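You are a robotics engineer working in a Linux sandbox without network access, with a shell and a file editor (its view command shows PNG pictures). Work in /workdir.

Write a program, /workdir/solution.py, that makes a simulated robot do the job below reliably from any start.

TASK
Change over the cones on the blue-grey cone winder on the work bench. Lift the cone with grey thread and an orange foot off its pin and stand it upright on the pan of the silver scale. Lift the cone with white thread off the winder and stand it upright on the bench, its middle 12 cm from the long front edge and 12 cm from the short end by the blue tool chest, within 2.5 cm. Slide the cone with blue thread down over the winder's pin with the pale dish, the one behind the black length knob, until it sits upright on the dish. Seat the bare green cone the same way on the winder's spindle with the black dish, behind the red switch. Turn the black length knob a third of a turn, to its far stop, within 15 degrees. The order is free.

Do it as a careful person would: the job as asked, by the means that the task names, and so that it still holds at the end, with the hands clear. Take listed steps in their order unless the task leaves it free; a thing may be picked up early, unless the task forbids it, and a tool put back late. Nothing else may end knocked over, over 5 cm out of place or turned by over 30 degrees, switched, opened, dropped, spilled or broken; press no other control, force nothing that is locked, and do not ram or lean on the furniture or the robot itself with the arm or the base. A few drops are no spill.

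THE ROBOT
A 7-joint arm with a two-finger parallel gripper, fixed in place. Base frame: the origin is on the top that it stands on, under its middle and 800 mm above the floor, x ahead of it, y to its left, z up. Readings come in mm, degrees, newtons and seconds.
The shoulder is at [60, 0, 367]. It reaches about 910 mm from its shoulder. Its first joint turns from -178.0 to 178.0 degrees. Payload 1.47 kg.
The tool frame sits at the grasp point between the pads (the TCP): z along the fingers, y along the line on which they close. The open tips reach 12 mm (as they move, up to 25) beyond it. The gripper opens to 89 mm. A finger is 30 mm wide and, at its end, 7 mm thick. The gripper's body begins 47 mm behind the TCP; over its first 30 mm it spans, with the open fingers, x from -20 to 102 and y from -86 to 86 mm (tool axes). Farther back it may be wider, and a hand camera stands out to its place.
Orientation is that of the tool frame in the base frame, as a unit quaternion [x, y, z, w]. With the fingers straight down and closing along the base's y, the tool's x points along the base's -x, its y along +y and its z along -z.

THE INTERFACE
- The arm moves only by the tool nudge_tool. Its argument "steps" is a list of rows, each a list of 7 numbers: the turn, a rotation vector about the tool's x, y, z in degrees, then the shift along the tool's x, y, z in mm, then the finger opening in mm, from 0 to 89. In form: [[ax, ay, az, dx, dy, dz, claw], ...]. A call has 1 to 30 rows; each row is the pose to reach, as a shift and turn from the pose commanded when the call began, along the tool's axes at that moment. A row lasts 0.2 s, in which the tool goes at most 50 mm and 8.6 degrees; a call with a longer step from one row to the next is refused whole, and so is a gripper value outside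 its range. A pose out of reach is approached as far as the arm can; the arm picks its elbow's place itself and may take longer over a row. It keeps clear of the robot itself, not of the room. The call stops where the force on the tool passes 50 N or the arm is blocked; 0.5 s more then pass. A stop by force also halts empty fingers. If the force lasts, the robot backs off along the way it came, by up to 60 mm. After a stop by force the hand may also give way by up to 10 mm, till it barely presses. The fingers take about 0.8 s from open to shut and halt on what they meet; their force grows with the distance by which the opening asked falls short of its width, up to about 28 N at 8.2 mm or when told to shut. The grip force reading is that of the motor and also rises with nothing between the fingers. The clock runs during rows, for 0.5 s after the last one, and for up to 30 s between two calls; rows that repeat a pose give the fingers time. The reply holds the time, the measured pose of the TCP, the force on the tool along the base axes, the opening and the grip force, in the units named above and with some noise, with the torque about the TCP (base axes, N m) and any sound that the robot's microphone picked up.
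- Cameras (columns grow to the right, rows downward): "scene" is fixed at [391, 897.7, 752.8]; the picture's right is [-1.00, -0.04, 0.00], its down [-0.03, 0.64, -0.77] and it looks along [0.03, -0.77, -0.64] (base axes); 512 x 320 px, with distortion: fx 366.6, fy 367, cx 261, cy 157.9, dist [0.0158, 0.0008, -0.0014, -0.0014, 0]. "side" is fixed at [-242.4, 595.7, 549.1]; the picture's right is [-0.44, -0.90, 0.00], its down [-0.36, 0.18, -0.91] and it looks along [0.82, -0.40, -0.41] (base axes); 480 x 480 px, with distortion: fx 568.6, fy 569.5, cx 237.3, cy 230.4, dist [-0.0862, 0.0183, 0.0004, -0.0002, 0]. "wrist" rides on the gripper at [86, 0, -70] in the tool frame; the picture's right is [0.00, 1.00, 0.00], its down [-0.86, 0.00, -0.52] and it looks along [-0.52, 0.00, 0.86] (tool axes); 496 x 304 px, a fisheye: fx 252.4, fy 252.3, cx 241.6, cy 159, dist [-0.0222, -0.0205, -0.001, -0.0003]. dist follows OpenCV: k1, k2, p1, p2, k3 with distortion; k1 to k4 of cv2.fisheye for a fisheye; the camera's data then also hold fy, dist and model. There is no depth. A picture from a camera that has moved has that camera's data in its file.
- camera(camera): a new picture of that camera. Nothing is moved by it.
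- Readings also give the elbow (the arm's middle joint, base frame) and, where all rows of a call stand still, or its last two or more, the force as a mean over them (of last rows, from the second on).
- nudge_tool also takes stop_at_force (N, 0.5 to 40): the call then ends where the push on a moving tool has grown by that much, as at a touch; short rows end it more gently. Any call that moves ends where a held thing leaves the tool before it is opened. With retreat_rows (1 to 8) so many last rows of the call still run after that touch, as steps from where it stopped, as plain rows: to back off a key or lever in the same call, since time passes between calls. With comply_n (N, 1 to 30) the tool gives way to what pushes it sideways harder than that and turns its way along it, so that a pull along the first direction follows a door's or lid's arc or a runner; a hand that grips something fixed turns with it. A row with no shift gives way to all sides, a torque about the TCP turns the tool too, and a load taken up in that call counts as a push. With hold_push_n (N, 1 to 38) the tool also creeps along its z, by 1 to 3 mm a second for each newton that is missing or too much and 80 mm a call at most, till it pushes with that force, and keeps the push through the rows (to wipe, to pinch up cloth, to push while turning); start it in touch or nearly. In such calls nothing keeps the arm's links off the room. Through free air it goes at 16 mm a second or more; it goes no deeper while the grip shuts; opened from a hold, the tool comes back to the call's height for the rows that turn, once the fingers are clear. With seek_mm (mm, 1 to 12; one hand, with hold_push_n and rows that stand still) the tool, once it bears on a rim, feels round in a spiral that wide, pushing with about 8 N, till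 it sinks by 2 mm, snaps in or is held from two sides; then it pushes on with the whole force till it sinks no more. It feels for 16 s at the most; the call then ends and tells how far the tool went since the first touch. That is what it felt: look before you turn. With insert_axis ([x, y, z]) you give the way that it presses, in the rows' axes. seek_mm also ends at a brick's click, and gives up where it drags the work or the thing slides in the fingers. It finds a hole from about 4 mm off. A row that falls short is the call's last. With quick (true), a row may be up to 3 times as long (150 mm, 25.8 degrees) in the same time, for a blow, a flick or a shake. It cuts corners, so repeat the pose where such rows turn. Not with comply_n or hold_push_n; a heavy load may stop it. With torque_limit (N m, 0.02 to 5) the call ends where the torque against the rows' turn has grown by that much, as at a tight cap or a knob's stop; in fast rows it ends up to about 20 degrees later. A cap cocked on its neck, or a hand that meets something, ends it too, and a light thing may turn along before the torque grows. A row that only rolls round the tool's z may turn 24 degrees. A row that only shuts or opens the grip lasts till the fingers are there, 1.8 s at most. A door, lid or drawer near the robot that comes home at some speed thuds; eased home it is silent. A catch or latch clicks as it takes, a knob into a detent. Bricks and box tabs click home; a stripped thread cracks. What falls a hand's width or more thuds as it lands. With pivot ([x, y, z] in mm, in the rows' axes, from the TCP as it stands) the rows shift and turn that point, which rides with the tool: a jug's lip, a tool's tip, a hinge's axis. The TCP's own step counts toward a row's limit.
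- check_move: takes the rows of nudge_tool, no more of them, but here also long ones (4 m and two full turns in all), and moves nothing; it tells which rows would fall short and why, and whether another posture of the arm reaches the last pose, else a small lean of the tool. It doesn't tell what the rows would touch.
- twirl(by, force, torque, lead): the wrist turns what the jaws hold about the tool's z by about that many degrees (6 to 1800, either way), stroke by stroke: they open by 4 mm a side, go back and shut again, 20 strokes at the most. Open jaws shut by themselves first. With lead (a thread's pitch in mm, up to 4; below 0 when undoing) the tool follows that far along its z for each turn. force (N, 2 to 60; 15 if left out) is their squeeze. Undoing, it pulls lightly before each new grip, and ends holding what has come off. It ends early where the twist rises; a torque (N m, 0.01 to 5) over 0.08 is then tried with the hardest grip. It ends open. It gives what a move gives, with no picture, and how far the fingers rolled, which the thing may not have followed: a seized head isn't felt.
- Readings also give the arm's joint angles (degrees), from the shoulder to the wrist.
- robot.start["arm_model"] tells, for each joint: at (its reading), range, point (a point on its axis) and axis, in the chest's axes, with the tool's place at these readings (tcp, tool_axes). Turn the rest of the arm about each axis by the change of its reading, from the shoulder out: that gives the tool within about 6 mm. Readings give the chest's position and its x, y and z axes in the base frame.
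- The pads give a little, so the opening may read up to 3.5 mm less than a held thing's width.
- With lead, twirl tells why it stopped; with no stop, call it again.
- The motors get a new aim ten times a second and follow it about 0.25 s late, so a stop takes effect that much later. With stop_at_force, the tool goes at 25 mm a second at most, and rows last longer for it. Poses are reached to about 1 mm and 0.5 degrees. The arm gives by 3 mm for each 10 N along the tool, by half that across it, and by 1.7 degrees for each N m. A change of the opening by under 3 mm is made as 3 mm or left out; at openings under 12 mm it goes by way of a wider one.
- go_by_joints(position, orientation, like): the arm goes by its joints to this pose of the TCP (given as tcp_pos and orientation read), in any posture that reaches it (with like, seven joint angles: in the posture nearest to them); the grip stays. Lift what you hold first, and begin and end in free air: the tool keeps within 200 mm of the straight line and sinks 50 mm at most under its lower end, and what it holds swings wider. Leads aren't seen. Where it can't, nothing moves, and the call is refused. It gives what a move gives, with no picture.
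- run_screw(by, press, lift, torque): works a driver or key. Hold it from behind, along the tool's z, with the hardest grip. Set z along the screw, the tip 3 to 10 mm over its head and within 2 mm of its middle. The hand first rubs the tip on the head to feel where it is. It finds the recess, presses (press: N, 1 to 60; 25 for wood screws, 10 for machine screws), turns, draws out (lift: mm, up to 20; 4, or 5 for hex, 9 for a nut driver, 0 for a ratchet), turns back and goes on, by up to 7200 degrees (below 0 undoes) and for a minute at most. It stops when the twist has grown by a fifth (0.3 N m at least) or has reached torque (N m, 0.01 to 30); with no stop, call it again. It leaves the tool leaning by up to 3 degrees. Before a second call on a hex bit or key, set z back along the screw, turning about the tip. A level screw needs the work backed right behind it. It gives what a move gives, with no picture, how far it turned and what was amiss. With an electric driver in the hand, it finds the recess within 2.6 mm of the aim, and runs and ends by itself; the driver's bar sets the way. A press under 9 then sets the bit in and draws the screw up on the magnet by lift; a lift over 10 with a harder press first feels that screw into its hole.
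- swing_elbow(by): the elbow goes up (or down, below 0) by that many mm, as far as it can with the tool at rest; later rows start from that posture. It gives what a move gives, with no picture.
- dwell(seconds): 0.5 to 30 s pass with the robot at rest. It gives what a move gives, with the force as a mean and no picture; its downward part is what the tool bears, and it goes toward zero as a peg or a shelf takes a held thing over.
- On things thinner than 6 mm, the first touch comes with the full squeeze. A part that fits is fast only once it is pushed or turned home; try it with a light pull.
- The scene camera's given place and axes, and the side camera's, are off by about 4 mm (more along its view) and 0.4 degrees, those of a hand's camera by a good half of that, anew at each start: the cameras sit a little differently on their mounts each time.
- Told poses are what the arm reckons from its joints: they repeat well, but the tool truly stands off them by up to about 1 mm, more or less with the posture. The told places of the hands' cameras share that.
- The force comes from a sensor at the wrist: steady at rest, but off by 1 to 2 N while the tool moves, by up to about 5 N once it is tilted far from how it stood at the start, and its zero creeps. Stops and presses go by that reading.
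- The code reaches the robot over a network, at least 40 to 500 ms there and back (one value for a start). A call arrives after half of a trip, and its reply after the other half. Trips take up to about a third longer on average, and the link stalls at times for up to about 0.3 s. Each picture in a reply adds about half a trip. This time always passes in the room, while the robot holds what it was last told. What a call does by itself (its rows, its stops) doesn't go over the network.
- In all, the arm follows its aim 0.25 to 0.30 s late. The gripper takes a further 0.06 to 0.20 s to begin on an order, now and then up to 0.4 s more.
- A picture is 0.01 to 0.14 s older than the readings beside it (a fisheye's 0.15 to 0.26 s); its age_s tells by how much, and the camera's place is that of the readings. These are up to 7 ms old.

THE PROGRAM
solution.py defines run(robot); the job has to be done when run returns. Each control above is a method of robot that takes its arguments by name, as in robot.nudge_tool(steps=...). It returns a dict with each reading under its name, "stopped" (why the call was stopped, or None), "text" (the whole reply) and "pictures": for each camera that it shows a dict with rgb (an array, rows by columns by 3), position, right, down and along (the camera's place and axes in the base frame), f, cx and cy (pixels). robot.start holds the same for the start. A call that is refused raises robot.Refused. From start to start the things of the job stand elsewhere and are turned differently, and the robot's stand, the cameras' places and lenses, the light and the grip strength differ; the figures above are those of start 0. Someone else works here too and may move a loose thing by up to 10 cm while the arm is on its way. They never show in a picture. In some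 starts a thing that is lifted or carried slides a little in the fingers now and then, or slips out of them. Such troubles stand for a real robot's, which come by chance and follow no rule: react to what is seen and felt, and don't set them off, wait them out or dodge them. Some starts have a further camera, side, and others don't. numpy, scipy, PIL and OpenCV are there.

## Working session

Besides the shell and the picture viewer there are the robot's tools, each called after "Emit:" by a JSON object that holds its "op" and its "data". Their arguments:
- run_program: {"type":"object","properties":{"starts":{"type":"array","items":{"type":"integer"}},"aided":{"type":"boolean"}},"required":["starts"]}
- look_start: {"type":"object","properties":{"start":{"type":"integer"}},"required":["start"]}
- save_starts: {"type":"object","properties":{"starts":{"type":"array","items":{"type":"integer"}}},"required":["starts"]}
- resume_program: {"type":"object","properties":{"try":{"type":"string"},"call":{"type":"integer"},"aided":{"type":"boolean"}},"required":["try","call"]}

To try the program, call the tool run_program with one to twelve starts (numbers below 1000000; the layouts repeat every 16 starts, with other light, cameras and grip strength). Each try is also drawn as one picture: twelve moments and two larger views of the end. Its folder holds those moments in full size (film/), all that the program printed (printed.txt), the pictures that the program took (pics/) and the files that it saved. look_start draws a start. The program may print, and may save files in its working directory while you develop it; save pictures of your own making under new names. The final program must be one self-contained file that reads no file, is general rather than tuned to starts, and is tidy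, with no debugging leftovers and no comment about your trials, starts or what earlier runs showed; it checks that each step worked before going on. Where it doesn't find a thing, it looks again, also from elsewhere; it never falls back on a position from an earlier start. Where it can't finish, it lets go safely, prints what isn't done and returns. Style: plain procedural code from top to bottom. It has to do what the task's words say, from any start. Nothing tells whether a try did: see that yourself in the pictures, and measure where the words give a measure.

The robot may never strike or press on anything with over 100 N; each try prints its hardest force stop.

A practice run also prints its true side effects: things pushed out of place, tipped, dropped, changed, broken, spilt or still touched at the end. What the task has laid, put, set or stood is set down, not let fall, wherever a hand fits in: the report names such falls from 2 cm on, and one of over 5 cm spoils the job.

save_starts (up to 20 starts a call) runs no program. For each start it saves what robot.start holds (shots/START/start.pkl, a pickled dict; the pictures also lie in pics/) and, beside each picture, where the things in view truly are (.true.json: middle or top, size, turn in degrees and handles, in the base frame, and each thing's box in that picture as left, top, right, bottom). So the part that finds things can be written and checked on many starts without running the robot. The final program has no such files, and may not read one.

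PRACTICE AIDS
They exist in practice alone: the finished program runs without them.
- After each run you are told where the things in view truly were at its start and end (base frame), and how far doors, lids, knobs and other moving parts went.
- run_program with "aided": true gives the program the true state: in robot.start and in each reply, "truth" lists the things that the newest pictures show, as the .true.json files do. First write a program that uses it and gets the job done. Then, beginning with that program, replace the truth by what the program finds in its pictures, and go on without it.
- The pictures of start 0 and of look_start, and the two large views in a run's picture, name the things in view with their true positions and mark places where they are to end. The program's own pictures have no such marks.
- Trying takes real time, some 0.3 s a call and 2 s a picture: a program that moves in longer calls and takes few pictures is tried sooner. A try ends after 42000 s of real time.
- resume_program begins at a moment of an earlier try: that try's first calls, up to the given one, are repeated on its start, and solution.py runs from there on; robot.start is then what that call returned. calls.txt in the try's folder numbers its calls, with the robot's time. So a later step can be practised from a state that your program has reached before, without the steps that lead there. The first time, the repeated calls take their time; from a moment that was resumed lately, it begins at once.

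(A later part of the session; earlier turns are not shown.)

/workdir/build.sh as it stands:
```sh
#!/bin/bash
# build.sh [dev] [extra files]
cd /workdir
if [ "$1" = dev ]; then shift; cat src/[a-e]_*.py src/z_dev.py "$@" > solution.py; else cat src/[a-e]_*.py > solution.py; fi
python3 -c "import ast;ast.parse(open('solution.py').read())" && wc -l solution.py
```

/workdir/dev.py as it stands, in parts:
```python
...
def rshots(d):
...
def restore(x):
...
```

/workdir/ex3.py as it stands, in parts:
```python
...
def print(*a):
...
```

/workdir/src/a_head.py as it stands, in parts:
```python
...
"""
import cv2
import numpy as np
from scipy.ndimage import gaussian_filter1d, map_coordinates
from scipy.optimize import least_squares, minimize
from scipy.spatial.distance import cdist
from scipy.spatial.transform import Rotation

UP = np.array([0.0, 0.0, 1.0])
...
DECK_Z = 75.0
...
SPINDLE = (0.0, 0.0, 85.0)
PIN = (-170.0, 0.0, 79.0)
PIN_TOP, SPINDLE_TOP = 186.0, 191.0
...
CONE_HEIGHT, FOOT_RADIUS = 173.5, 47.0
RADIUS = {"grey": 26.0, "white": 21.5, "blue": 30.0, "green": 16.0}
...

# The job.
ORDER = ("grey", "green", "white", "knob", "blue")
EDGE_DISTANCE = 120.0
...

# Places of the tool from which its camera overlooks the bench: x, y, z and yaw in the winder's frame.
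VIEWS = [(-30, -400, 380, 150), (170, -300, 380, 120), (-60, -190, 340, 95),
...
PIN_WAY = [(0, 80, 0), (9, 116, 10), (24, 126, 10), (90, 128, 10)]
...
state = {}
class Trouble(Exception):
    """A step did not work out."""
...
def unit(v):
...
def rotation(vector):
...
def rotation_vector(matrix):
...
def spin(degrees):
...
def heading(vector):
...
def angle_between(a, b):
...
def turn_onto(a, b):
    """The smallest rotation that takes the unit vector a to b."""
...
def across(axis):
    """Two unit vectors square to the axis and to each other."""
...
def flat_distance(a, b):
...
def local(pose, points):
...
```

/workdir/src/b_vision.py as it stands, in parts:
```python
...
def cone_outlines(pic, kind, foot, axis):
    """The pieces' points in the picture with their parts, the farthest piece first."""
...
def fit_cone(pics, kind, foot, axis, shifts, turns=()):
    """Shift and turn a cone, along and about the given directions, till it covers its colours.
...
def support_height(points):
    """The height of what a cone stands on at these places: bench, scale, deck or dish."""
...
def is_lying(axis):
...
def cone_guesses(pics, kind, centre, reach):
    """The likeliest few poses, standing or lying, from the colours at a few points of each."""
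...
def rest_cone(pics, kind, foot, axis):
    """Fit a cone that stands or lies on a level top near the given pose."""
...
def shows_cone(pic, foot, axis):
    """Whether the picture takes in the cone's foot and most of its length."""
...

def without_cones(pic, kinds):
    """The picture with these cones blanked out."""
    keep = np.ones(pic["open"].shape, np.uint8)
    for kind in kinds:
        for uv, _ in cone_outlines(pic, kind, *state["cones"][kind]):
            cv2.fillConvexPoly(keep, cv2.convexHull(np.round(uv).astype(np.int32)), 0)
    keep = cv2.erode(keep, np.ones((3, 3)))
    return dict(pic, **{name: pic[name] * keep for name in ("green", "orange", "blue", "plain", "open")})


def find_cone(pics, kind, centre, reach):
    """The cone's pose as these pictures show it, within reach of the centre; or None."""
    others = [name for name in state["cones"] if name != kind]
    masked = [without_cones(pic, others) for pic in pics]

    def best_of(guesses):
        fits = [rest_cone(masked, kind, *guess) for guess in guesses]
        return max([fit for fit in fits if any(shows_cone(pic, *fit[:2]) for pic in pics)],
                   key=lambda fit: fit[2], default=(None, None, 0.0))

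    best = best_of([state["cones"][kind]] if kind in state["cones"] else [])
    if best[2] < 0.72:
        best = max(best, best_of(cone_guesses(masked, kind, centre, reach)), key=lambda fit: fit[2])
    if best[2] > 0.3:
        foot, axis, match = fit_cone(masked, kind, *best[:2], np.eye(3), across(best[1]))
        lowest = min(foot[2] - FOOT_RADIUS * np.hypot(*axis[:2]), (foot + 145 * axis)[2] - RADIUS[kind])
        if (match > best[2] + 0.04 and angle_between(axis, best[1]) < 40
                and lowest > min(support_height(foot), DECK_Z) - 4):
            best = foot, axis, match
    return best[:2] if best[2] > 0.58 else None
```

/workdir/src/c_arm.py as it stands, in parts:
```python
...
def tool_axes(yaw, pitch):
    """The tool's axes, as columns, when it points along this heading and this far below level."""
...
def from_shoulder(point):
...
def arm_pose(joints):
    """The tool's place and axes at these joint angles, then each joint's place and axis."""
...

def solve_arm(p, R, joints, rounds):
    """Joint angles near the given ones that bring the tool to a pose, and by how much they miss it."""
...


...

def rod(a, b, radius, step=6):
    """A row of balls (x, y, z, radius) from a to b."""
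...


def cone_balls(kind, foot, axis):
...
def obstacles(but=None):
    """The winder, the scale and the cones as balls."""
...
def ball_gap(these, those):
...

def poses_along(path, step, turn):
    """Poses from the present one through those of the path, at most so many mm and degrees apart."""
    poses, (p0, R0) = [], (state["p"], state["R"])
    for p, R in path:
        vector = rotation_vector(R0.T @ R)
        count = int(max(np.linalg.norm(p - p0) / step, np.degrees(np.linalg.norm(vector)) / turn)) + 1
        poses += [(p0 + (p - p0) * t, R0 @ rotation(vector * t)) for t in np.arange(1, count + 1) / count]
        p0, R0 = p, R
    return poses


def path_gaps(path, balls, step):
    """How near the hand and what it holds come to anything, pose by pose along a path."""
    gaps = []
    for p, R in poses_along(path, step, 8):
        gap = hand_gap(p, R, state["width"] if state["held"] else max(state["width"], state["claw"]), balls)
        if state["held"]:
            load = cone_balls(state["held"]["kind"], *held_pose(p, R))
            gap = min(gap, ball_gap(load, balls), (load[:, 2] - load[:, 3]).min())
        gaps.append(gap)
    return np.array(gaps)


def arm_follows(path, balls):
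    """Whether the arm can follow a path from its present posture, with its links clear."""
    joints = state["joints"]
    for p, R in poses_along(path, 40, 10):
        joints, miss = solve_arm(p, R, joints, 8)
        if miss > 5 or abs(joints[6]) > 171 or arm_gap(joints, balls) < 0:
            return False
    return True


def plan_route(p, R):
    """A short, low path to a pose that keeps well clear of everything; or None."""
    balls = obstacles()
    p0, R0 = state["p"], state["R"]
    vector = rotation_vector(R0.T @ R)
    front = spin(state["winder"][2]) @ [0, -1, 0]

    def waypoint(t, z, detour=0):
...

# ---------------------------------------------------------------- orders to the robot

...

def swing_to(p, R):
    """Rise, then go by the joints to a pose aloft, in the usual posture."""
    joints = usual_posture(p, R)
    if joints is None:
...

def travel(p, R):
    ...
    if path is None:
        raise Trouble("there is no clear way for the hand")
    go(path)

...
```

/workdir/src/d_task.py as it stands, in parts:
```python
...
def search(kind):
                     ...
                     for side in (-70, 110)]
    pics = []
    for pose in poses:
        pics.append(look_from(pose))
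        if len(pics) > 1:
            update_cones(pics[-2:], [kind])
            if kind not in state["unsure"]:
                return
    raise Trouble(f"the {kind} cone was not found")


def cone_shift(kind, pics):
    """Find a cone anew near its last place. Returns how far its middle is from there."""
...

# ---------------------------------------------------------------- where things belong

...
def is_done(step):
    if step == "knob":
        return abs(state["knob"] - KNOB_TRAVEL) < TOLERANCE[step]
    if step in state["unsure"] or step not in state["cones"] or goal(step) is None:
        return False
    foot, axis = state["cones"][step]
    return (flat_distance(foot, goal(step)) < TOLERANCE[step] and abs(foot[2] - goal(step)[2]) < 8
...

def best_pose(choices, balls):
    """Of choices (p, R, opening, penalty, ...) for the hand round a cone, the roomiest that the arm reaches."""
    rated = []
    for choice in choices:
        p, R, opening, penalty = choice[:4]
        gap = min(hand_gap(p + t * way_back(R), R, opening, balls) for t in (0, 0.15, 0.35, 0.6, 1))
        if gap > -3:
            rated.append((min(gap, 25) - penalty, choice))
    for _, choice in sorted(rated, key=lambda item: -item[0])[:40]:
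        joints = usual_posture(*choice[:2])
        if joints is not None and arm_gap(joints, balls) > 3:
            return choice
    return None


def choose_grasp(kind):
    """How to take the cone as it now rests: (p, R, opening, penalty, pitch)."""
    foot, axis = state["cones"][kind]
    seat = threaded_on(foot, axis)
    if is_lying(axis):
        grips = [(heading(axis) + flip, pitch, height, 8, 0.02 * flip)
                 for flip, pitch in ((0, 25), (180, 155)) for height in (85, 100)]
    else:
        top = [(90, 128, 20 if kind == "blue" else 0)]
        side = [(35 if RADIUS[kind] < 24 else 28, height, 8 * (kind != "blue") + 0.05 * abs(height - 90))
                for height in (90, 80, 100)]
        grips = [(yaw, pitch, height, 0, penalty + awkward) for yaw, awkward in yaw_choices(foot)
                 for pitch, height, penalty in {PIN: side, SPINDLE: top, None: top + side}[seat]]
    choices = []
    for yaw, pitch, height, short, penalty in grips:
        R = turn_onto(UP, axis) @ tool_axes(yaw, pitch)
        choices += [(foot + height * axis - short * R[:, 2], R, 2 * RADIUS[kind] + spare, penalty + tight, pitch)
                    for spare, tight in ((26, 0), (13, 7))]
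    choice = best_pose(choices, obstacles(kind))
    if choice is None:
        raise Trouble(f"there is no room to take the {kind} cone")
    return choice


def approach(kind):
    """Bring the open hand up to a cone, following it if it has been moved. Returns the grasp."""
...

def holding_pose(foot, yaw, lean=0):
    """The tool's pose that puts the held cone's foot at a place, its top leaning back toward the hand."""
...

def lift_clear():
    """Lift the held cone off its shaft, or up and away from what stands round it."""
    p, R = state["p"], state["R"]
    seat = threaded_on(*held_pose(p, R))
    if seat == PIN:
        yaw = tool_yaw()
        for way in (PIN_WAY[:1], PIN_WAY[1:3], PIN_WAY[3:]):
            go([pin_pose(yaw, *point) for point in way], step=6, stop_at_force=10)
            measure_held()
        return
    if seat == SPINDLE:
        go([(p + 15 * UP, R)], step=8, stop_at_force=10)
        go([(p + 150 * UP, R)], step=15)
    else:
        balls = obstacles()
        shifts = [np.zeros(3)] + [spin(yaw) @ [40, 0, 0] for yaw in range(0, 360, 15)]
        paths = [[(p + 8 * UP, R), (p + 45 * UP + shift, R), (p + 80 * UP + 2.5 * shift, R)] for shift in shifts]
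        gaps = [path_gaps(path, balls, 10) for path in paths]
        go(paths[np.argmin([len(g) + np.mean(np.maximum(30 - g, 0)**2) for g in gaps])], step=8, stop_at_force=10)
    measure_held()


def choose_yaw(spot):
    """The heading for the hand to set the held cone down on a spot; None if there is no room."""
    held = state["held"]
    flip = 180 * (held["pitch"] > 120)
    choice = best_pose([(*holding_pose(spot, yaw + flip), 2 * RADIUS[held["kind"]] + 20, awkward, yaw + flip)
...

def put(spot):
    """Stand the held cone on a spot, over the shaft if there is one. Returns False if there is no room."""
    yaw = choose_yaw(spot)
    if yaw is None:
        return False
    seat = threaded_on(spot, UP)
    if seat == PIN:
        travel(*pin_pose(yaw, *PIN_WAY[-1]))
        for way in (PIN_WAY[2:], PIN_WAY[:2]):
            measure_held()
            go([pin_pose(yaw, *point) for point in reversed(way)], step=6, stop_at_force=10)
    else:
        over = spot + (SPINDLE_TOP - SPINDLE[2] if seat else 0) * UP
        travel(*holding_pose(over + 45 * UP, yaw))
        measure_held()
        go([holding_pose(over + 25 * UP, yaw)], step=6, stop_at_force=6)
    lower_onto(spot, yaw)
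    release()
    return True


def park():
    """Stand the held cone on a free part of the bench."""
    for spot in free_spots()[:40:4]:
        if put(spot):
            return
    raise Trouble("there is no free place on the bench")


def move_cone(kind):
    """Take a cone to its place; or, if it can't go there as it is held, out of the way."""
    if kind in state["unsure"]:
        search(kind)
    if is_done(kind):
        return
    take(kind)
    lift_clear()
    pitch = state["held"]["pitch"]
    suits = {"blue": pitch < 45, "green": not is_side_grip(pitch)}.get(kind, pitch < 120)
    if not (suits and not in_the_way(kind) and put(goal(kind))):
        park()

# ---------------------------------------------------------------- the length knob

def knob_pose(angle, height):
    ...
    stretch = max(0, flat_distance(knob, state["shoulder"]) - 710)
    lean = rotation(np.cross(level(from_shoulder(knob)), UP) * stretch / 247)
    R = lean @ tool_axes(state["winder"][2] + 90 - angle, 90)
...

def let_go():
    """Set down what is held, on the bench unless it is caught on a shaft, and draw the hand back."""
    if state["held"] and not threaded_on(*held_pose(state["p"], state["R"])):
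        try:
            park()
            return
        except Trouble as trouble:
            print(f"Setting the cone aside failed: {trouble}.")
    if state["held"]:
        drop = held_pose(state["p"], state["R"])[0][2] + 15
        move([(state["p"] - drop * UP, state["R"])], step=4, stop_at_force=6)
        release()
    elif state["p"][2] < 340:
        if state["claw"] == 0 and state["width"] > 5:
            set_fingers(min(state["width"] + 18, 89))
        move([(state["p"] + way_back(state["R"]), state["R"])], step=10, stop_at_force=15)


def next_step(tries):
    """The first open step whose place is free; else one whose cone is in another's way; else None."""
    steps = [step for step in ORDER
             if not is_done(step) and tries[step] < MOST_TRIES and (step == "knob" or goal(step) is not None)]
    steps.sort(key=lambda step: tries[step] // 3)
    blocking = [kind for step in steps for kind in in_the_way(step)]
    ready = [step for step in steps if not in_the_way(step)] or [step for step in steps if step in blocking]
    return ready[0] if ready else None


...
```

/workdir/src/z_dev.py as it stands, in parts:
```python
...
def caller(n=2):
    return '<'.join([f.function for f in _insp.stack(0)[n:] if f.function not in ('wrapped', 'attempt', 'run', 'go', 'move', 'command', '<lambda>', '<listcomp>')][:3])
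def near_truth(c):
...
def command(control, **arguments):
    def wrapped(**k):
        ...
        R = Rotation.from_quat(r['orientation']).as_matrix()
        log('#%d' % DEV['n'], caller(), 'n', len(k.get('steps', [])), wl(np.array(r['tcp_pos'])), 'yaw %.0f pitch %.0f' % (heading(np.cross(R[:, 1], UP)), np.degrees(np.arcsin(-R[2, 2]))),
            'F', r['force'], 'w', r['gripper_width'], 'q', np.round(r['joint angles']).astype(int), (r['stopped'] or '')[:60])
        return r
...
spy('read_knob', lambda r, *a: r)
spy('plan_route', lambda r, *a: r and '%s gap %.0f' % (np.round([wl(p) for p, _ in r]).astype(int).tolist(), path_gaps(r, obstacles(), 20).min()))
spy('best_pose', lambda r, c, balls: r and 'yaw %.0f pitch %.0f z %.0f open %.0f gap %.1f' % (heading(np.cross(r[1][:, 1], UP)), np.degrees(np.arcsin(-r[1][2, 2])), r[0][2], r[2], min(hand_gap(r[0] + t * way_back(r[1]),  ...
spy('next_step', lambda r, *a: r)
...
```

```bash
cd /workdir && cp -r src src_006 && python3 - <<'E'
import re
def sub(path, old, new):
    s=open(path).read()
    assert s.count(old)==1, (path, s.count(old), old[:60])
    open(path,'w').write(s.replace(old,new))
def cut(path, start, end, new):
    s=open(path).read()
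    i=s.index(start); j=s.index(end,i) if end else len(s)
    open(path,'w').write(s[:i]+new+s[j:])
A,B,C,D=[f'src/{n}.py' for n in ('a_head','b_vision','c_arm','d_task')]
sub(A,'import cv2\nimport numpy as np\n','from itertools import product\n\nimport cv2\nimport numpy as np\nfrom scipy.interpolate import interp1d\n')
sub(A,'from scipy.spatial.distance','from scipy.sparse.csgraph import dijkstra\nfrom scipy.spatial.distance')
sub(A,'import Rotation','import Rotation, Slerp')
sub(A,'ORDER = ("grey", "green", "white", "knob", "blue")','ORDER = ("grey", "green", "white", "blue", "knob")')
sub(A,"# Places of the tool from","# The part of the bench over which the tool travels, in the winder's frame.\nWORK_X, WORK_Y = (-250.0, 220.0), (-460.0, 10.0)\n\n# Places of the tool from")

cut(B,'def without_cones',None,'''def without_cones(pic, kinds):
    """The picture with these cones blanked out."""
    keep = np.ones(pic["open"].shape, np.uint8)
    for kind in kinds:
        foot, axis = state["cones"][kind]
        if angle_between(foot + 85 * axis - pic["position"], pic["along"]) < 70:
            for uv, _ in cone_outlines(pic, kind, foot, axis):
                cv2.fillConvexPoly(keep, cv2.convexHull(np.round(uv).astype(np.int32)), 0)
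    keep = cv2.erode(keep, np.ones((3, 3)))
    return dict(pic, **{name: pic[name] * keep for name in ("green", "orange", "blue", "plain", "open")})


def lowest_point(kind, foot, axis):
    return min(foot[2] - FOOT_RADIUS * np.hypot(*axis[:2]), (foot + 145 * axis)[2] - RADIUS[kind])


def find_cone(pics, kind, centre, reach):
    """The cone's pose as these pictures show it, within reach of the centre; or None."""
    masked = [without_cones(pic, set(state["cones"]) - state["unsure"] - {kind}) for pic in pics]

    def ranked(fits):
        fits = [fit for fit in fits if fit[2] > 0.3 and any(shows_cone(pic, *fit[:2]) for pic in pics)]
        return sorted(fits, key=lambda fit: -fit[2])

    fits = ranked([rest_cone(masked, kind, *state["cones"][kind])] if kind in state["cones"] else [])
    if not fits or fits[0][2] < 0.72:
        fits = ranked(fits + [rest_cone(masked, kind, *guess) for guess in cone_guesses(masked, kind, centre, reach)])
    for foot, axis, match in fits[:1 if fits and fits[0][2] > 0.72 else 3]:
        foot, axis, match = fit_cone(masked, kind, foot, axis, np.eye(3), across(axis))
        if min(support_height(foot), DECK_Z) - 6 < lowest_point(kind, foot, axis) < SPINDLE_TOP:
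            fits = ranked(fits + [(foot, axis, match - 0.04)])
    return fits[0][:2] if fits and fits[0][2] > 0.58 else None
''')

cut(C,'def solve_arm','def rod(','''def solve_arm(p, R, joints, rounds, settling=0):
    """Joint angles near the given ones that bring the tool to a pose, and by how much they miss it.

    In the first, settling rounds the elbow is drawn upward and the joints away from their limits.
    """
    low, high = np.array(state["arm"]["range"]).T
    joints = np.array(joints, float)
    for count in range(rounds):
        place, axes, points, hinges = arm_pose(joints)
        miss = np.r_[p - place, 300 * rotation_vector(R @ axes.T)]
        jacobian = np.vstack([np.cross(hinges, place - points).T, 300 * hinges.T])
        inverse = jacobian.T @ np.linalg.inv(jacobian @ jacobian.T + (4 + 0.05 * miss @ miss) * np.eye(6))
        pull = 0.5 * (np.maximum(low + 20 - joints, 0) - np.maximum(joints - high + 20, 0))
        pull[2] -= 0.3 * joints[2]
        step = np.degrees(inverse @ miss) + (count < settling) * (pull - inverse @ jacobian @ pull)
        joints = np.clip(joints + step * min(1, 23 / (np.abs(step).max() + 1e-9)), low + 2, high - 2)
    return joints, np.linalg.norm(miss)


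def usual_posture(p, R, least_bend=15):
    """Joint angles for a pose with the elbow up; None if they would be cramped or at full stretch."""
    azimuth = heading(from_shoulder(p - WRIST_LENGTH * R[:, 2]))
    roll = (azimuth - heading(np.cross(R[:, 1], UP))) % 360 - 180
    joints, miss = solve_arm(p, R, [azimuth, 0, 0, 90, 0, 70, np.clip(roll, -165, 165)], 40, 24)
    return joints if miss < 1 and joints[3] > 35 and joints[5] > least_bend and abs(joints[6]) < 167 else None


''')
sub(A,'# The job.\n',"# From the grasp point back to the arm's wrist.\nWRIST_LENGTH = 247.0\n\n# The job.\n")
cut(C,'def poses_along','# ---------------------------------------------------------------- orders','''def poses_along(path, step, turn):
    """Evenly spaced poses from the present one along a path, at most so many mm and degrees apart."""
    places = np.array([state["p"]] + [p for p, _ in path])
    turns = Rotation.from_matrix([state["R"]] + [R for _, R in path])
    lengths = np.maximum(np.linalg.norm(np.diff(places, axis=0), axis=1) / step,
                         np.degrees((turns[:-1].inv() * turns[1:]).magnitude()) / turn)
    marks = np.r_[0, np.cumsum(lengths + 1e-6)]
    stops = np.linspace(0, marks[-1], int(marks[-1]) + 2)[1:]
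    return list(zip(interp1d(marks, places, axis=0)(stops), Slerp(marks, turns)(stops).as_matrix()))


def pose_gap(p, R, balls):
    """How near the hand and what it holds come to anything at this pose."""
    if not state["held"]:
        return hand_gap(p, R, max(state["width"], state["claw"]), balls)
    load = cone_balls(state["held"]["kind"], *held_pose(p, R))
    return min(hand_gap(p, R, state["width"], balls), ball_gap(load, balls), (load[:, 2] - load[:, 3]).min())


def path_gaps(path, balls):
    return np.array([pose_gap(p, R, balls) for p, R in poses_along(path, 12, 6)])


def arm_follows(path, balls):
    """Whether the arm can follow a path from its present posture, with its links clear."""
    joints = state["joints"]
    for p, R in poses_along(path, 20, 5):
        joints, miss = solve_arm(p, R, joints, 5)
        if miss > 5 or abs(joints[6]) > 172 or arm_gap(joints, balls) < 0:
            return False
    return True


def route_cost(p, R, balls):
    """What a millimetre of way costs here: more near things, off the bench, at a stretch or with a load held high."""
    x, y, _ = local(state["winder"], p)
    reach = np.linalg.norm(from_shoulder(p - WRIST_LENGTH * R[:, 2]))
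    astray = max(0, WORK_X[0] - x, x - WORK_X[1], WORK_Y[0] - y, y - WORK_Y[1], 290 - reach, reach - 690)
    cost = 1 + (astray / 15)**2 + (max(35 - pose_gap(p, R, balls), 0) / 5)**2
    if state["held"]:
        foot = held_pose(p, R)[0]
        cost += max(foot[2] - support_height(foot), 0) / 70
    return cost


def cheapest_route(p, R, balls):
    """The cheapest path through a lattice of poses round the straight way, smoothed."""
    p0, R0 = state["p"], state["R"]
    vector = rotation_vector(R0.T @ R)
    count = 2 + int(max(flat_distance(p0, p) / 50, 2.5 * np.linalg.norm(vector)))
    nodes = list(product(range(count + 1), range(-4, 5), range(-6, 8)))
    strides = np.array([np.r_[p - p0, 1] / count, np.r_[35 * spin(heading(p - p0))[:, 1], 0], np.r_[30 * UP, 0]])
    points = np.r_[p0, 0] + nodes @ strides

    def pose(point):
        return point[:3], R0 @ rotation(vector * point[3])

    costs = np.array([route_cost(*pose(point), balls) if 0 < point[2] < 540 else 1e4 for point in points])
    scaled = points * [1, 1, 1, 1 + 200 * np.linalg.norm(vector)]
    weights = (cdist(nodes, nodes, "chebyshev") == 1) * cdist(scaled, scaled) * (costs + costs[:, None])
    _, onward = dijkstra(weights, indices=nodes.index((count, 0, 0)), return_predecessors=True)
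    chain = [nodes.index((0, 0, 0))]
    while onward[chain[-1]] >= 0:
        chain.append(onward[chain[-1]])
    points = points[chain]
    points[1:-1] = (points[:-2] + 2 * points[1:-1] + points[2:]) / 4
    return [pose(point) for point in points[1:]]


def plan_route(p, R):
    """A path to a pose that keeps clear of everything; or None."""
    balls = obstacles()
    ends = min(pose_gap(state["p"], state["R"], balls), pose_gap(p, R, balls))
    path = [(p, R)]
    if path_gaps(path, balls).min() < min(35, ends - 2) or (state["held"] and flat_distance(p, state["p"]) > 120):
        path = cheapest_route(p, R, balls)
    return path if path_gaps(path, balls).min() > min(5, ends - 3) and arm_follows(path, balls) else None


''')
sub(C,'''        raise Trouble("there is no clear way for the hand")
    go(path)''','''        raise Trouble("there is no clear way for the hand")
    go(path, step=38)''')
sub(D,'stretch / 247','stretch / WRIST_LENGTH')
E
```

```text
(no output)
```

```bash
cd /workdir && cat > ed.py <<'E'
def sub(path, old, new):
    s=open(path).read()
    assert s.count(old)==1, (path, s.count(old), old[:60])
    open(path,'w').write(s.replace(old,new))
def cut(path, start, end, new):
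    s=open(path).read()
    i=s.index(start); j=s.index(end,i) if end else len(s)
    open(path,'w').write(s[:i]+new+s[j:])
A,B,C,D,Z=[f'/workdir/src/{n}.py' for n in ('a_head','b_vision','c_arm','d_task','z_dev')]
E
python3 - <<'E'
exec(open('/workdir/ed.py').read())
cut(C,'def path_gaps','def arm_follows','''def keeps_clear(path, balls, margin):
    """Whether a path keeps this margin from everything, save where it leaves or nears a tighter place."""
    gaps = np.array([pose_gap(p, R, balls) for p, R in [(state["p"], state["R"])] + poses_along(path, 12, 6)])
    ramp = 1.5 * np.arange(len(gaps)) - 3
    return np.all(gaps >= np.minimum(margin, np.minimum(gaps[0] + ramp, gaps[-1] + ramp[::-1])))


''')
cut(C,'def plan_route','# ---------------------------------------------------------------- orders','''def plan_route(p, R):
    """A path to a pose that keeps clear of everything; or None."""
    balls = obstacles()
    path = [(p, R)]
    if (state["held"] and flat_distance(p, state["p"]) > 120) or not keeps_clear(path, balls, 32):
        path = cheapest_route(p, R, balls)
    return path if keeps_clear(path, balls, 5) and arm_follows(path, balls) else None


''')
sub(C,'''def swing_to(p, R):
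    """Rise, then go by the joints to a pose aloft, in the usual posture."""
    joints = usual_posture(p, R)''','''def swing_to(p, R):
    """Rise, then go by the joints to a pose aloft, in the usual posture."""
    joints = usual_posture(p, R, -60)''')

cut(D,'def cone_shift','# ---------------------------------------------------------------- where things belong','''def distance_moved(kind, pose):
    foot, axis = state["cones"][kind]
    return np.linalg.norm(pose[0] - foot + 85 * (pose[1] - axis))


def cone_shift(kind, pics):
    """Find a cone anew near its last place. Returns how far its middle is from there."""
    pose = find_cone(pics, kind, state["cones"][kind][0], 170)
    if pose is None:
        state["unsure"].add(kind)
        raise Trouble(f"the {kind} cone is not where it was")
    shift = distance_moved(kind, pose)
    state["cones"][kind] = pose
    return shift


def look_at_cone(kind):
    """Look till the cone is seen at rest. Returns the picture and whether it had been moved."""
    moved = False
    for count in range(8):
        pic = look()
        shift = cone_shift(kind, [pic])
        moved = moved or shift > 15
        if count and shift < 5:
            break
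    return pic, moved


def glance_round():
    """See from the fixed camera whether any of the loose cones has been moved."""
    pic = look("scene")
    for kind, (foot, axis) in list(state["cones"].items()):
        if kind not in state["unsure"] and not threaded_on(foot, axis):
            pose = find_cone([pic], kind, foot, 170)
            if pose is not None and distance_moved(kind, pose) > 30:
                state["cones"][kind] = pose
                state["unsure"].add(kind)


def measure_held():
    """See how the cone sits in the fingers now. One that has slid far is no longer held firmly."""
    held, p, R = state["held"], state["p"], state["R"]
    pic = without_cones(look(), state["cones"])
    old_foot, old_axis = held_pose(p, R)
    for slide in (0, 20, 40):
        foot, axis, match = fit_cone([pic], held["kind"], old_foot - slide * old_axis, old_axis, R.T, [R[:, 1]])
        if match > 0.7:
            grip = old_foot + (p - old_foot) @ old_axis * old_axis
            x, _, z = (axis + unit(grip - foot)) @ R
            pitch = np.degrees(np.arctan2(-z, -x))
            held["foot"] = (foot - p) @ R * [1, 0, 1]
            held["firm"] = (p - foot) @ axis < held["height"] + 38 and 16 < pitch < held["pitch"] + 20
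            if abs(pitch - held["pitch"]) > 3:
                held["pitch"] = max(pitch, 22)
            break
    else:
        held["foot"], held["firm"] = -CONE_HEIGHT * old_axis @ R, False
    if not held["firm"]:
        raise Trouble(f"the {held['kind']} cone has slid in the fingers")


''')
cut(D,'def best_pose','def holding_pose','''def best_pose(choices, balls):
    """Of choices (p, R, opening, penalty, ...) for the hand round a cone, the roomiest that the arm reaches."""
    rated = []
    for choice in choices:
        p, R, opening, penalty = choice[:4]
        gap = min(hand_gap(p + t * way_back(R), R, opening, balls) for t in (0, 0.15, 0.35, 0.6, 1))
        if gap > -3:
            rated.append((min(gap, 25) - penalty, choice))
    for least_bend, (_, choice) in product((15, -50), sorted(rated, key=lambda item: -item[0])[:40]):
        joints = usual_posture(*choice[:2], least_bend)
        if joints is not None and arm_gap(joints, balls) > 3:
            return choice
    return None


def choose_grasp(kind):
    """How to take the cone as it now rests: (p, R, opening, penalty, pitch)."""
    foot, axis = state["cones"][kind]
    if is_lying(axis):
        grips = [(heading(axis) + 180 * (pitch > 90) + roll, pitch, height, 12, 0.1 * abs(roll) + penalty)
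                 for pitch, height, penalty in ((25, 90, 0), (25, 110, 2), (10, 112, 3), (155, 85, 1), (155, 110, 3),
                                                (172, 100, 3)) for roll in (0, -15, 15, -35, 35)]
    else:
        top = [(90, 128, 20 if kind == "blue" else 0)]
        side = [(35 if RADIUS[kind] < 24 else 28, height, 8 * (kind != "blue") + 0.05 * abs(height - 90))
                for height in (90, 80, 100)]
        ways = {PIN: side, SPINDLE: top, None: top + side}[threaded_on(foot, axis)]
        grips = [(yaw, pitch, height, 0, penalty + awkward)
                 for yaw, awkward in yaw_choices(foot) for pitch, height, penalty in ways]
    choices = []
    for yaw, pitch, height, short, penalty in grips:
        R = turn_onto(UP, axis) @ tool_axes(yaw, pitch)
        choices += [(foot + height * axis - short * R[:, 2], R, 2 * RADIUS[kind] + spare, penalty + tight, pitch)
                    for spare, tight in ((26, 0), (13, 7))]
    choice = best_pose(choices, obstacles(kind))
    if choice is None:
        raise Trouble(f"there is no room to take the {kind} cone")
    return choice


def approach(kind):
    """Bring the open hand up to a cone, following it if it has been moved. Returns the grasp."""
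    for _ in range(4):
        p, R, state["claw"], _, pitch = choose_grasp(kind)
        foot, axis = state["cones"][kind]
        if is_lying(axis):
            travel(foot + 70 * axis - R @ [-65, 0, 190], R)
        elif is_side_grip(pitch):
            travel(foot + spin(heading(R[:, 2])) @ [-100, 0, 230], tool_axes(heading(R[:, 2]), 65))
        else:
            travel(p + 1.75 * way_back(R), R)
        far, moved = look_at_cone(kind)
        if not moved and not is_lying(axis):
            p, R, state["claw"], _, _ = choose_grasp(kind)
            travel(p + way_back(R), R)
            near, moved = look_at_cone(kind)
            if not moved:
                cone_shift(kind, [far, near])
        if not moved:
            return choose_grasp(kind)
    raise Trouble(f"the {kind} cone does not keep still")


def take(kind):
    """Close the fingers on a cone where it rests."""
    p, R, state["claw"], _, pitch = approach(kind)
    travel(p + way_back(R), R)
    foot, axis = state["cones"][kind]
    state["unsure"].add(kind)
    move([(p, R)], step=10, stop_at_force=8)
    if np.linalg.norm(state["p"] - p) > 7:
        raise Trouble(f"the hand met something on its way to the {kind} cone")
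    glance_round()
    if not is_lying(axis):
        pic = without_cones(look(), set(state["cones"]) - state["unsure"])
        seen, _, match = fit_cone([pic], kind, foot, axis, np.eye(3)[:2])
        if match < 0.4 or flat_distance(seen, foot) > 12:
            raise Trouble(f"the {kind} cone is not between the fingers")
    set_fingers(0)
    if abs(state["width"] - 2 * RADIUS[kind]) > 9:
        raise Trouble(f"the fingers missed the {kind} cone")
    state["held"] = {"kind": kind, "pitch": pitch, "foot": (foot - state["p"]) @ state["R"] * [1, 0, 1],
                     "height": (p - foot) @ axis, "firm": not is_lying(axis)}
    state["unsure"].discard(kind)
    del state["cones"][kind]


''')
cut(D,'def lift_clear','def choose_yaw','''def lift_clear():
    """Lift the held cone off its shaft, or up and away from what stands round it."""
    p, R = state["p"], state["R"]
    seat = threaded_on(*held_pose(p, R))
    if seat == PIN:
        yaw = tool_yaw()
        for way in (PIN_WAY[:1], PIN_WAY[1:3]):
            go([pin_pose(yaw, *point) for point in way], step=6, stop_at_force=10)
            measure_held()
        go([pin_pose(yaw, *PIN_WAY[3])], step=15)
    elif seat == SPINDLE:
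        go([(p + 15 * UP, R)], step=8, stop_at_force=10)
        go([(p + 140 * UP, R)], step=18)
    else:
        balls = obstacles()
        shifts = [np.zeros(3)] + [spin(yaw) @ [60, 0, 0] for yaw in range(0, 360, 15)]
        paths = [[(p + z * UP + share * shift, R) for z, share in ((8, 0), (18, 0.15), (28, 0.5), (38, 1))]
                 for shift in shifts]
        crowding = [sum(max(30 - pose_gap(*pose, balls), 0)**2 for pose in path) + np.linalg.norm(shift)
                    for path, shift in zip(paths, shifts)]
        go(paths[np.argmin(crowding)], step=8, stop_at_force=10)
    if state["held"]["firm"]:
        measure_held()


''')
cut(D,'def put(','# ---------------------------------------------------------------- the length knob','''def put(spot):
    """Stand the held cone on a spot, over the shaft if there is one."""
    yaw = choose_yaw(spot)
    if yaw is None:
        raise Trouble(f"there is no room for the hand at the {state['held']['kind']} cone's place")
    seat = threaded_on(spot, UP)
    if seat == PIN:
        travel(*pin_pose(yaw, *PIN_WAY[3]))
        measure_held()
        go([pin_pose(yaw, *point) for point in (PIN_WAY[3], PIN_WAY[2])], step=12)
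        measure_held()
        go([pin_pose(yaw, *point) for point in (PIN_WAY[1], PIN_WAY[0])], step=6, stop_at_force=10)
    else:
        over = spot + (SPINDLE_TOP - SPINDLE[2] if seat else 0) * UP
        travel(*holding_pose(over + 35 * UP, yaw))
        measure_held()
        go([holding_pose(over + 22 * UP, yaw)], step=6, stop_at_force=6)
    lower_onto(spot, yaw)
    release()


def set_down():
    """Lower the held cone where it is till it is felt to touch, and let go of it."""
    p, R = state["p"], state["R"]
    lowest = min(support_height(held_pose(p, R)[0]) + state["held"]["height"] - 20, p[2] - 10)
    move([(np.r_[p[:2], lowest], R)], step=4, stop_at_force=5)
    release()


def park():
    """Stand the held cone on a free part of the bench."""
    for spot in free_spots()[:40:4]:
        yaw = choose_yaw(spot)
        if yaw is not None:
            travel(*holding_pose(spot + 30 * UP, yaw))
            return set_down()
    raise Trouble("there is no free place on the bench")


def move_cone(kind):
    """Take a cone to its place; or, if it can't go there as it is held, stand it on the open bench."""
    if kind in state["unsure"]:
        search(kind)
    if is_done(kind):
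        return
    take(kind)
    lift_clear()
    from_side = is_side_grip(state["held"]["pitch"])
    if state["held"]["firm"] and {"blue": from_side, "green": not from_side}.get(kind, True) and not in_the_way(kind):
        put(goal(kind))
    else:
        park()


''')
cut(D,'def let_go','def next_step','''def let_go():
    """Set down what is held, on the bench unless it is caught on a shaft, and draw the hand back."""
    if state["held"] and not threaded_on(*held_pose(state["p"], state["R"])):
        try:
            park()
        except Trouble as trouble:
            print(f"Trouble in setting the cone aside: {trouble}.")
    if state["held"]:
        set_down()
    elif state["winder"] is not None and pose_gap(state["p"], state["R"], obstacles()) < 16:
        if state["claw"] == 0 and state["width"] > 5:
            set_fingers(min(state["width"] + 18, 89))
        move([(state["p"] + way_back(state["R"]), state["R"])], step=10, stop_at_force=15)


def do_step(step):
    """Bring the elbow back up if it has wandered to one side, then do a step of the job."""
    if abs(state["joints"][2]) > 28:
        p = aloft(state["p"])
        swing_to(p, tool_axes(heading(p) - 40, 90))
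    if step == "knob":
        turn_knob()
    else:
        move_cone(step)


''')
sub(D,'''            if step == "knob":
                attempt(turn_knob)
            else:
                attempt(move_cone, step)
''','''            attempt(do_step, step)
''')
sub(D,'''    pics = []
    for pose in poses:
        pics.append(look_from(pose))
        if len(pics) > 1:
            update_cones(pics[-2:], [kind])
            if kind not in state["unsure"]:
                return
''','''    pics = []
    for pose in poses:
        pics.append(look_from(pose))
        if len(pics) > 1:
            update_cones(pics[-2:], [kind])
            if kind in state["unsure"]:
                update_cones([look("scene")], [kind])
            if kind not in state["unsure"]:
                return
''')
sub(Z,"np.degrees(np.arcsin(-R[2, 2]))),\n","np.degrees(np.arcsin(np.clip(-R[2, 2], -1, 1)))),\n")
sub(Z,"np.degrees(np.arcsin(-r[1][2, 2]))","np.degrees(np.arcsin(np.clip(-r[1][2, 2], -1, 1)))")
sub(Z,"(np.round([wl(p) for p, _ in r]).astype(int).tolist(), path_gaps(r, obstacles(), 20).min())","(np.round([wl(p) for p, _ in r[::-3][::-1]]).astype(int).tolist(), min(pose_gap(*q, obstacles()) for q in poses_along(r, 12, 6)))")
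sub(Z,"('wrapped', 'attempt',","('wrapped', 'attempt', 'do_step', 'move_cone',")
E
./build.sh dev; cat > t8.py <<'E'
exec(open('dev.py').read())
def W(p): return local(state['winder'],p)
sh=rshots('006_start7')
for i,k in ((25,'white'),(57,'blue'),(58,'blue'),(59,'blue')):
    pic=restore(sh[i]); t=time.time(); r=find_cone([pic],k,state['cones'][k][0],170); print(i,r and (W(r[0]),angle_between(r[1],UP)),round(time.time()-t,1))
for d in ('006_start7','006_start0'):
  sh=rshots(d)
  for i,x in enumerate(sh):
    if x[0].startswith('measure_held'):
        pic=restore(x); state['held']=dict(state['held'],height=(state['p']-held_pose(state['p'],state['R'])[0])@held_pose(state['p'],state['R'])[1],firm=True); look=lambda: pic
        old=state['held']['foot'].copy()
        try: measure_held(); e=''
        except Trouble as t: e=str(t)
        print(i,state['held']['kind'],old,state['held']['foot'],round(state['held']['pitch'],1),e)
E
python3 t8.py
```

```text
1492 solution.py
25 (array([-125.3,   14.9,   80.5]), np.float64(4.278583867344712)) 0.2
57 (array([-163.1, -105.5,   93.1]), np.float64(19.660424483579778)) 0.9
58 None 0.6
59 (array([-165.1, -105.2,   92.2]), np.float64(19.908841901034037)) 0.8
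8 grey [  0.3  -0.  128.8] [ -0.6  -0.  131.1] 90 
9 grey [ -0.4  -0.  131.2] [  0.5  -0.  131.1] 90 
10 grey [  0.5  -0.  131.1] [  0.3  -0.  129.2] 90 
17 green [  0.7   0.  127.6] [ -0.3  -0.  131.8] 90 
18 green [  0.1  -0.  130.6] [  0.5  -0.  127.6] 90 
19 green [  1.7  -0.  124.4] [  1.   -0.  124.9] 90 
38 white [73.8  0.  51. ] [73.6 -0.  51.3] 35 
39 white [81.4 -0.  25.2] [75. -0. 51.] 35.7 
40 white [75. -0. 51.] [74.8 -0.  50.5] 35.7 
49 blue [80.3  0.  42.4] [153.2  -0.   81.5] 28 the blue cone has slid in the fingers
50 blue [80.3  0.  42.4] [153.2  -0.   81.5] 28 the blue cone has slid in the fingers
51 blue [80.3  0.  42.4] [153.2   0.   81.5] 28 the blue cone has slid in the fingers
52 blue [80.3  0.  42.4] [153.2   0.   81.5] 28 the blue cone has slid in the fingers
53 blue [80.3  0.  42.4] [153.2   0.   81.5] 28 the blue cone has slid in the fingers
54 blue [80.3  0.  42.4] [153.2  -0.   81.5] 28 the blue cone has slid in the fingers
8 grey [  1.3  -0.  128.1] [  2.6   0.  124.6] 90 
9 grey [  2.6   0.  124.6] [  3.3  -0.  127.7] 90 
10 grey [  3.3  -0.  127.7] [  2.9  -0.  125.9] 90 
22 green [ -0.8   0.  127.6] [ -0.1   0.  129.2] 90 
30 white [73.9 -0.  51.6] [75.  -0.  49.9] 35 
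31 white [75.  -0.  49.9] [74.9 -0.  50.9] 35 
32 white [74.9 -0.  50.9] [96.  -0.  74.3] 40.1 
33 white [96.  -0.  74.3] [98.1 -0.  73.7] 40.1 
34 white [98.1 -0.  73.7] [98.1 -0.  73.5] 40.1 
43 blue [79.9 -0.  42.5] [80.7 -0.  44.6] 28 
44 blue [81.4 -0.  43.2] [81.3 -0.  45.1] 28 
45 blue [81.3 -0.  45.1] [80.7 -0.  44.8] 28 
46 blue [80.7 -0.  44.8] [80.6 -0.  44.5] 28 
```

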